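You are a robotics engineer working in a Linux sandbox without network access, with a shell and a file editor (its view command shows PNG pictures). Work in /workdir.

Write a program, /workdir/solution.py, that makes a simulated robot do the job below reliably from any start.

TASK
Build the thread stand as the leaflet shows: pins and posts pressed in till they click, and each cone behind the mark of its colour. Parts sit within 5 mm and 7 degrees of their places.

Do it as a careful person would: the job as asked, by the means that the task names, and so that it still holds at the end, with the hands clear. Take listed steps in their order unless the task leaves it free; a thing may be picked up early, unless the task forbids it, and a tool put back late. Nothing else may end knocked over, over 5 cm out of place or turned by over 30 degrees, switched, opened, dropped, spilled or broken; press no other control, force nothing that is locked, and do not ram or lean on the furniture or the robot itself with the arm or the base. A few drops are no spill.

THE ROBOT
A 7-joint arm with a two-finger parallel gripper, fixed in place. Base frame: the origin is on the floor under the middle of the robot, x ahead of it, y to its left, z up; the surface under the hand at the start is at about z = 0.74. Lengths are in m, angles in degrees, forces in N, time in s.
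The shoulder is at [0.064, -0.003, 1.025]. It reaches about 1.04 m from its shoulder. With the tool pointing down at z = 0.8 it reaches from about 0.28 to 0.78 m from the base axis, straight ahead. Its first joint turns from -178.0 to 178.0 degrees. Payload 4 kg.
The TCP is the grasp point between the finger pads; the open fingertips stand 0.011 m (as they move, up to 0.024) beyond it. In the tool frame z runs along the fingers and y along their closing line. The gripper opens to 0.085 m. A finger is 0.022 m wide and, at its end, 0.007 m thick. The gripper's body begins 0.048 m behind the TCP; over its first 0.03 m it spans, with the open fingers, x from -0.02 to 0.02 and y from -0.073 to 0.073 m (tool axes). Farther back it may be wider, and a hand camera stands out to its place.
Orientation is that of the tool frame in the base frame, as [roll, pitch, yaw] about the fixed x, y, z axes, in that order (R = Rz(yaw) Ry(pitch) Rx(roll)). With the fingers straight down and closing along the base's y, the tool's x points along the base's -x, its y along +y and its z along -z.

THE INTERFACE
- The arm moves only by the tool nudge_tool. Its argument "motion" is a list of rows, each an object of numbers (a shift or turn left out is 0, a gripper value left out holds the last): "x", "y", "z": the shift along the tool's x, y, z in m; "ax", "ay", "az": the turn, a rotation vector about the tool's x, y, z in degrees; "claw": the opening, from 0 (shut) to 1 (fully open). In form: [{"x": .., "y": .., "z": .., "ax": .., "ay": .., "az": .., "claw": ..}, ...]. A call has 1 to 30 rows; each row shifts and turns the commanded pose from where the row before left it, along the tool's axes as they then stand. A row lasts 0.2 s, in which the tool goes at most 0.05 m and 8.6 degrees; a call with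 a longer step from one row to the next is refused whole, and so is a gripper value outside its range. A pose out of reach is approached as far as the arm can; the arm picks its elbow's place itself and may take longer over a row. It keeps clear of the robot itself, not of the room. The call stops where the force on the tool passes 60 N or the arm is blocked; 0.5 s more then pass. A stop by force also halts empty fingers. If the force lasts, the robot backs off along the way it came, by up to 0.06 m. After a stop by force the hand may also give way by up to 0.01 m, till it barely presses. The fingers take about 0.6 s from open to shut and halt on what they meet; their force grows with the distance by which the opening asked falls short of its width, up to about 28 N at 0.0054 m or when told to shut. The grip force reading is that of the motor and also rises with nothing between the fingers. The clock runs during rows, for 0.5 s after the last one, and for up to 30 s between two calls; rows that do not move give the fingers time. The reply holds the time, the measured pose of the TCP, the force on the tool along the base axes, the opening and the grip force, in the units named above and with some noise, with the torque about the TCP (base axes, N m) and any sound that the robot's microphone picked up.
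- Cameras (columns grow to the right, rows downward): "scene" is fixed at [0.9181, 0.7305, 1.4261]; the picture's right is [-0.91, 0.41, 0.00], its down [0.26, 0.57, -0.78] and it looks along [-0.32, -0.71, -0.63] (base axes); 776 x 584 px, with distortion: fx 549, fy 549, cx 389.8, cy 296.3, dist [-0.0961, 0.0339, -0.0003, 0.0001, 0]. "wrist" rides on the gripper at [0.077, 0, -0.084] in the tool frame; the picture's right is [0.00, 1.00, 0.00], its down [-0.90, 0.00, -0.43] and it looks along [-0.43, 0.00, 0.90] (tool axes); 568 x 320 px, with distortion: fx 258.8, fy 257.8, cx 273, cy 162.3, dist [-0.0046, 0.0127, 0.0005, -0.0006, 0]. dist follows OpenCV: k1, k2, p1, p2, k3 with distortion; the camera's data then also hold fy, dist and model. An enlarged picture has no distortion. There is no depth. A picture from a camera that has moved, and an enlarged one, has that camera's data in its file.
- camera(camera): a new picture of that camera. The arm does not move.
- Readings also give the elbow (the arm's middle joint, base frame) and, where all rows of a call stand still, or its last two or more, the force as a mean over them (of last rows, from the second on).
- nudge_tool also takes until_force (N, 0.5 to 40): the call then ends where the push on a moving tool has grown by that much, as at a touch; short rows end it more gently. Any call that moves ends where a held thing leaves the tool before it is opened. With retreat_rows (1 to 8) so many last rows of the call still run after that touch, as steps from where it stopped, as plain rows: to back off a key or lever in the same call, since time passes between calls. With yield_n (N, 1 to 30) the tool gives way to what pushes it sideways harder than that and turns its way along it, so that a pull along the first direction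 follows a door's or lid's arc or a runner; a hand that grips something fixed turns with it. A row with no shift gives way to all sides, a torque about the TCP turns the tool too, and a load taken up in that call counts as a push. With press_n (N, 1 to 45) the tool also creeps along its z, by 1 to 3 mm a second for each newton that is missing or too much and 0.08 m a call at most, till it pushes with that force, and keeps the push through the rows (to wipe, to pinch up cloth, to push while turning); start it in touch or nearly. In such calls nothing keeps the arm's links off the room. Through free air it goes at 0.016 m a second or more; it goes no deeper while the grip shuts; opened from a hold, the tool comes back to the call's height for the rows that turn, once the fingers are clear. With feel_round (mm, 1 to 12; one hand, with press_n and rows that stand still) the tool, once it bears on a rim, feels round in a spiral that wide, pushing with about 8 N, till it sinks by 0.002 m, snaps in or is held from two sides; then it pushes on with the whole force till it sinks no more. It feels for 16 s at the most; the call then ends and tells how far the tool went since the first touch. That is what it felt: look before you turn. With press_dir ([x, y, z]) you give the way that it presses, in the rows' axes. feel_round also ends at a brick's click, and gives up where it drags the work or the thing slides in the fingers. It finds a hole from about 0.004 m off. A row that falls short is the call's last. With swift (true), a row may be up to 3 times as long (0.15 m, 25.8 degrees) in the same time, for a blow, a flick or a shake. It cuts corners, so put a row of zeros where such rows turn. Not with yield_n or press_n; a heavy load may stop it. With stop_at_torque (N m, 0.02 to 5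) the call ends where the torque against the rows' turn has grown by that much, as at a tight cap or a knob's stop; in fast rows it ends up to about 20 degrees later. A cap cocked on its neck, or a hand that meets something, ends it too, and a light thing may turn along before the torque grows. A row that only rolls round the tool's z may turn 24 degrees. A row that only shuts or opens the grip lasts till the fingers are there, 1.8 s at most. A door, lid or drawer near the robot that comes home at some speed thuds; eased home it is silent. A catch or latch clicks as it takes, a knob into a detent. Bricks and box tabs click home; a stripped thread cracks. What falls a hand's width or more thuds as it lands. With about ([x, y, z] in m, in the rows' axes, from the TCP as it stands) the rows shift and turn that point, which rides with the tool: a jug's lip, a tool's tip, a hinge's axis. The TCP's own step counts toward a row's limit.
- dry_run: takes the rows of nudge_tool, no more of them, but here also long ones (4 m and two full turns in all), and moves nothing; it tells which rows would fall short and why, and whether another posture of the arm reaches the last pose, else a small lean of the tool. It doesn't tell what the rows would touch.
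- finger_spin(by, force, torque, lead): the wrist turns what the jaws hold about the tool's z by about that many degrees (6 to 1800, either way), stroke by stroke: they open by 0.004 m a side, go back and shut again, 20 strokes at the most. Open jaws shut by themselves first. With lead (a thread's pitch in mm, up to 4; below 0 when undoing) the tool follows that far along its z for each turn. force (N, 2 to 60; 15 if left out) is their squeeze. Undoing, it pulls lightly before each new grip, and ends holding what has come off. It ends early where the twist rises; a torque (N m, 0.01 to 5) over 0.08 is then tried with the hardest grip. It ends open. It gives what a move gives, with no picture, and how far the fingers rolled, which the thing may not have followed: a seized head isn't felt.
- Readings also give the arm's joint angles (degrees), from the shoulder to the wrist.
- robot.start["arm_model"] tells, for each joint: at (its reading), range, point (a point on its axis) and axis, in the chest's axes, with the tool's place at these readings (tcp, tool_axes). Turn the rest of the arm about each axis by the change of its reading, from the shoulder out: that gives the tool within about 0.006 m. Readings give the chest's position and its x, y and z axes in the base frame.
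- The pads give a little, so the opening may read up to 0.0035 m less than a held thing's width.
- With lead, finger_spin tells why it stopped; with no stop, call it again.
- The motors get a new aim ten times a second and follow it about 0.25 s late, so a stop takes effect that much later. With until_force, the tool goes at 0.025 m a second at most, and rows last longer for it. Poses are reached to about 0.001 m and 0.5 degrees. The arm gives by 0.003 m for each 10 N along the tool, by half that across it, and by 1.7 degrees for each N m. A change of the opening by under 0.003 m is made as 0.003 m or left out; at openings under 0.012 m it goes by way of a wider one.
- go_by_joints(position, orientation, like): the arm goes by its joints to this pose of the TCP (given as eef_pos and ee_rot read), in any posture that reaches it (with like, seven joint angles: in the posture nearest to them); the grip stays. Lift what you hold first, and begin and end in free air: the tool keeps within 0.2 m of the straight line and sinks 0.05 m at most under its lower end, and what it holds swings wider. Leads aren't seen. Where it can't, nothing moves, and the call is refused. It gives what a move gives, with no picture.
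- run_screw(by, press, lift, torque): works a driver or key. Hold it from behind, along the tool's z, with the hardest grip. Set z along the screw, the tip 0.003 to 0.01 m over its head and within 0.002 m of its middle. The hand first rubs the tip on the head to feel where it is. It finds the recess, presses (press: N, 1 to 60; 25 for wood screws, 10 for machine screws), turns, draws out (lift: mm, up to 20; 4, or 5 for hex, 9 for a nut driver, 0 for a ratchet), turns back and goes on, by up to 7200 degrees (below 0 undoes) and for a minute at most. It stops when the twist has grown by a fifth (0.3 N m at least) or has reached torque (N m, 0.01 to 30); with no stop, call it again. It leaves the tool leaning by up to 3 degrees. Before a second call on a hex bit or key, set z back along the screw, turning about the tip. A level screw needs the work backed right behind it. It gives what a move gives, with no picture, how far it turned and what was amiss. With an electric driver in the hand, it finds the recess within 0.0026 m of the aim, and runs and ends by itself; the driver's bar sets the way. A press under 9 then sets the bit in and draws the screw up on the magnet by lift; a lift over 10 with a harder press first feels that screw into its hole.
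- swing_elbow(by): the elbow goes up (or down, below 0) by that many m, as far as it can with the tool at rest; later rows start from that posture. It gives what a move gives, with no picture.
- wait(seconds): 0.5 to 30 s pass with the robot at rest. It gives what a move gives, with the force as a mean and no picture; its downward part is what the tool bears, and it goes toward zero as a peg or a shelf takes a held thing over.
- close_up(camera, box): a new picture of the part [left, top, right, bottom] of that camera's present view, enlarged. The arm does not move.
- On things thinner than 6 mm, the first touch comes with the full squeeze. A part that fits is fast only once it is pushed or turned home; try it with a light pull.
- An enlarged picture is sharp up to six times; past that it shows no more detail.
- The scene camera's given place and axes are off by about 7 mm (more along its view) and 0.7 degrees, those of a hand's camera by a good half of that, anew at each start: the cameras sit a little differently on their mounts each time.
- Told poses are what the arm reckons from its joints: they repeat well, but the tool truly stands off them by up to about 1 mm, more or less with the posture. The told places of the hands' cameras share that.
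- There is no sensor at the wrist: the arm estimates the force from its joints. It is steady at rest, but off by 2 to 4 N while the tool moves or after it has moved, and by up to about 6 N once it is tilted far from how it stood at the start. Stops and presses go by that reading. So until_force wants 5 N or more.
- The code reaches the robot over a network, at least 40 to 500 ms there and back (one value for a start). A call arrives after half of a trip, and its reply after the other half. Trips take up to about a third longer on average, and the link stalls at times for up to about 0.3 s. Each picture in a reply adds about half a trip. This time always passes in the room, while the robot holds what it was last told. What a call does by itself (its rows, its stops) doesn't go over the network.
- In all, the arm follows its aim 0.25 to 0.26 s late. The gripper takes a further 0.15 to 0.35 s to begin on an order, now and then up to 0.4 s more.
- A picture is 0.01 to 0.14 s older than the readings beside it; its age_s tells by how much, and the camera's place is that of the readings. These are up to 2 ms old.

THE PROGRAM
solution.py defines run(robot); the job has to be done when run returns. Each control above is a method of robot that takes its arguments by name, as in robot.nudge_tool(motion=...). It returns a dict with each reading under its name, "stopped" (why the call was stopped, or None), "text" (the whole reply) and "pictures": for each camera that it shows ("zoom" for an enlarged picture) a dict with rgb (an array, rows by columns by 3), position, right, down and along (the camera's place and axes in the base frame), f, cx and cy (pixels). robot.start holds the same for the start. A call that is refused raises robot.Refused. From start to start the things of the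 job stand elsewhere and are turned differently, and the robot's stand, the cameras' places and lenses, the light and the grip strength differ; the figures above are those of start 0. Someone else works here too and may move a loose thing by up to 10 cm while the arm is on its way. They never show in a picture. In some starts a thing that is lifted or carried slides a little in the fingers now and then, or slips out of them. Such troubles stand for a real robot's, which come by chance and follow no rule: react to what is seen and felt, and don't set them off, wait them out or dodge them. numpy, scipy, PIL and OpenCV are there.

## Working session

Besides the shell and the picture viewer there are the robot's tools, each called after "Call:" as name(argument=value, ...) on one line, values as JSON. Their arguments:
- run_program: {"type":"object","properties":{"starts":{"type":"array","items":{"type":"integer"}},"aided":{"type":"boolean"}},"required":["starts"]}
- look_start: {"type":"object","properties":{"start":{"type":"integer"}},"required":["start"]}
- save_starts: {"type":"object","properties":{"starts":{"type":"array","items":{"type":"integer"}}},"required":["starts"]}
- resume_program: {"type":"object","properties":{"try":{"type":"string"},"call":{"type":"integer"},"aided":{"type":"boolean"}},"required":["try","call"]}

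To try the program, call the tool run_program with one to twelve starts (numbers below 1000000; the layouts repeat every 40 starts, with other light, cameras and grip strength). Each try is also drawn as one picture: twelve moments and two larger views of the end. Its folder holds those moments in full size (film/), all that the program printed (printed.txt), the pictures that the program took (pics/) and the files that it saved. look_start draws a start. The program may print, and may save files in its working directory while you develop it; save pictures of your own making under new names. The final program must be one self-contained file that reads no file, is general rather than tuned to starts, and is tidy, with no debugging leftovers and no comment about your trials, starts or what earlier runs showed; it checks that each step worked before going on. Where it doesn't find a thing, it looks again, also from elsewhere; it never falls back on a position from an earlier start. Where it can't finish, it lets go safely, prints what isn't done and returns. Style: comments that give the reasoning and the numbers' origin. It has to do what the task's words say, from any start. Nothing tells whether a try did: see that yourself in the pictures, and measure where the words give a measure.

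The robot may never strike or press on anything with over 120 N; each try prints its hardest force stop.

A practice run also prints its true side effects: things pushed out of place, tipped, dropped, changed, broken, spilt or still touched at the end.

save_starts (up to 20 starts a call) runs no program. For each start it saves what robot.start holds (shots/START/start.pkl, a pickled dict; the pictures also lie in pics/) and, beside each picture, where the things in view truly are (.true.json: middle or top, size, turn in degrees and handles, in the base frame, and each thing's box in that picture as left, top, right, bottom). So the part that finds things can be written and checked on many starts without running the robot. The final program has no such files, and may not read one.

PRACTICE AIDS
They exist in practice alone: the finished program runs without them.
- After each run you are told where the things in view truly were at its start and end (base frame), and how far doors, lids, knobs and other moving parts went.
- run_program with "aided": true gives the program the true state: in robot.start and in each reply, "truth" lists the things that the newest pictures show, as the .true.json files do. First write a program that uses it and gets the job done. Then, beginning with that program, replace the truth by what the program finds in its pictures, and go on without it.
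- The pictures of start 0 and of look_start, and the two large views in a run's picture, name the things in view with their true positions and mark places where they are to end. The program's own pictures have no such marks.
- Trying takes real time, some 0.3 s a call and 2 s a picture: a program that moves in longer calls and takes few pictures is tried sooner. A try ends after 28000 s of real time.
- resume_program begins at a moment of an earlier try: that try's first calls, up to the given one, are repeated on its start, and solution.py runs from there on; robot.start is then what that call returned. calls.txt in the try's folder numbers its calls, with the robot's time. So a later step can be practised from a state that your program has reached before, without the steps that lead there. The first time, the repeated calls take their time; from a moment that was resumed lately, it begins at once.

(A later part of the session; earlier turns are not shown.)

View /workdir/my/a.png

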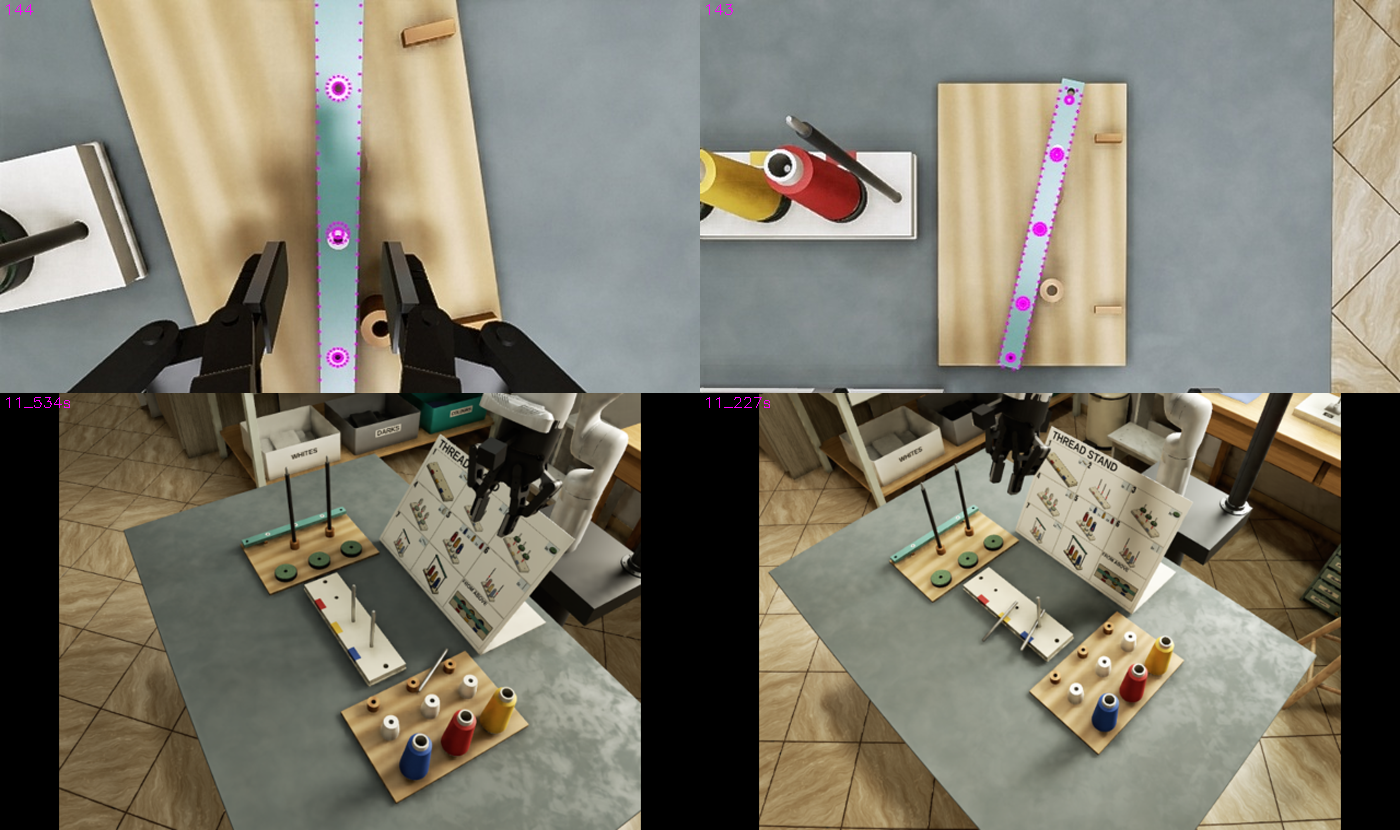

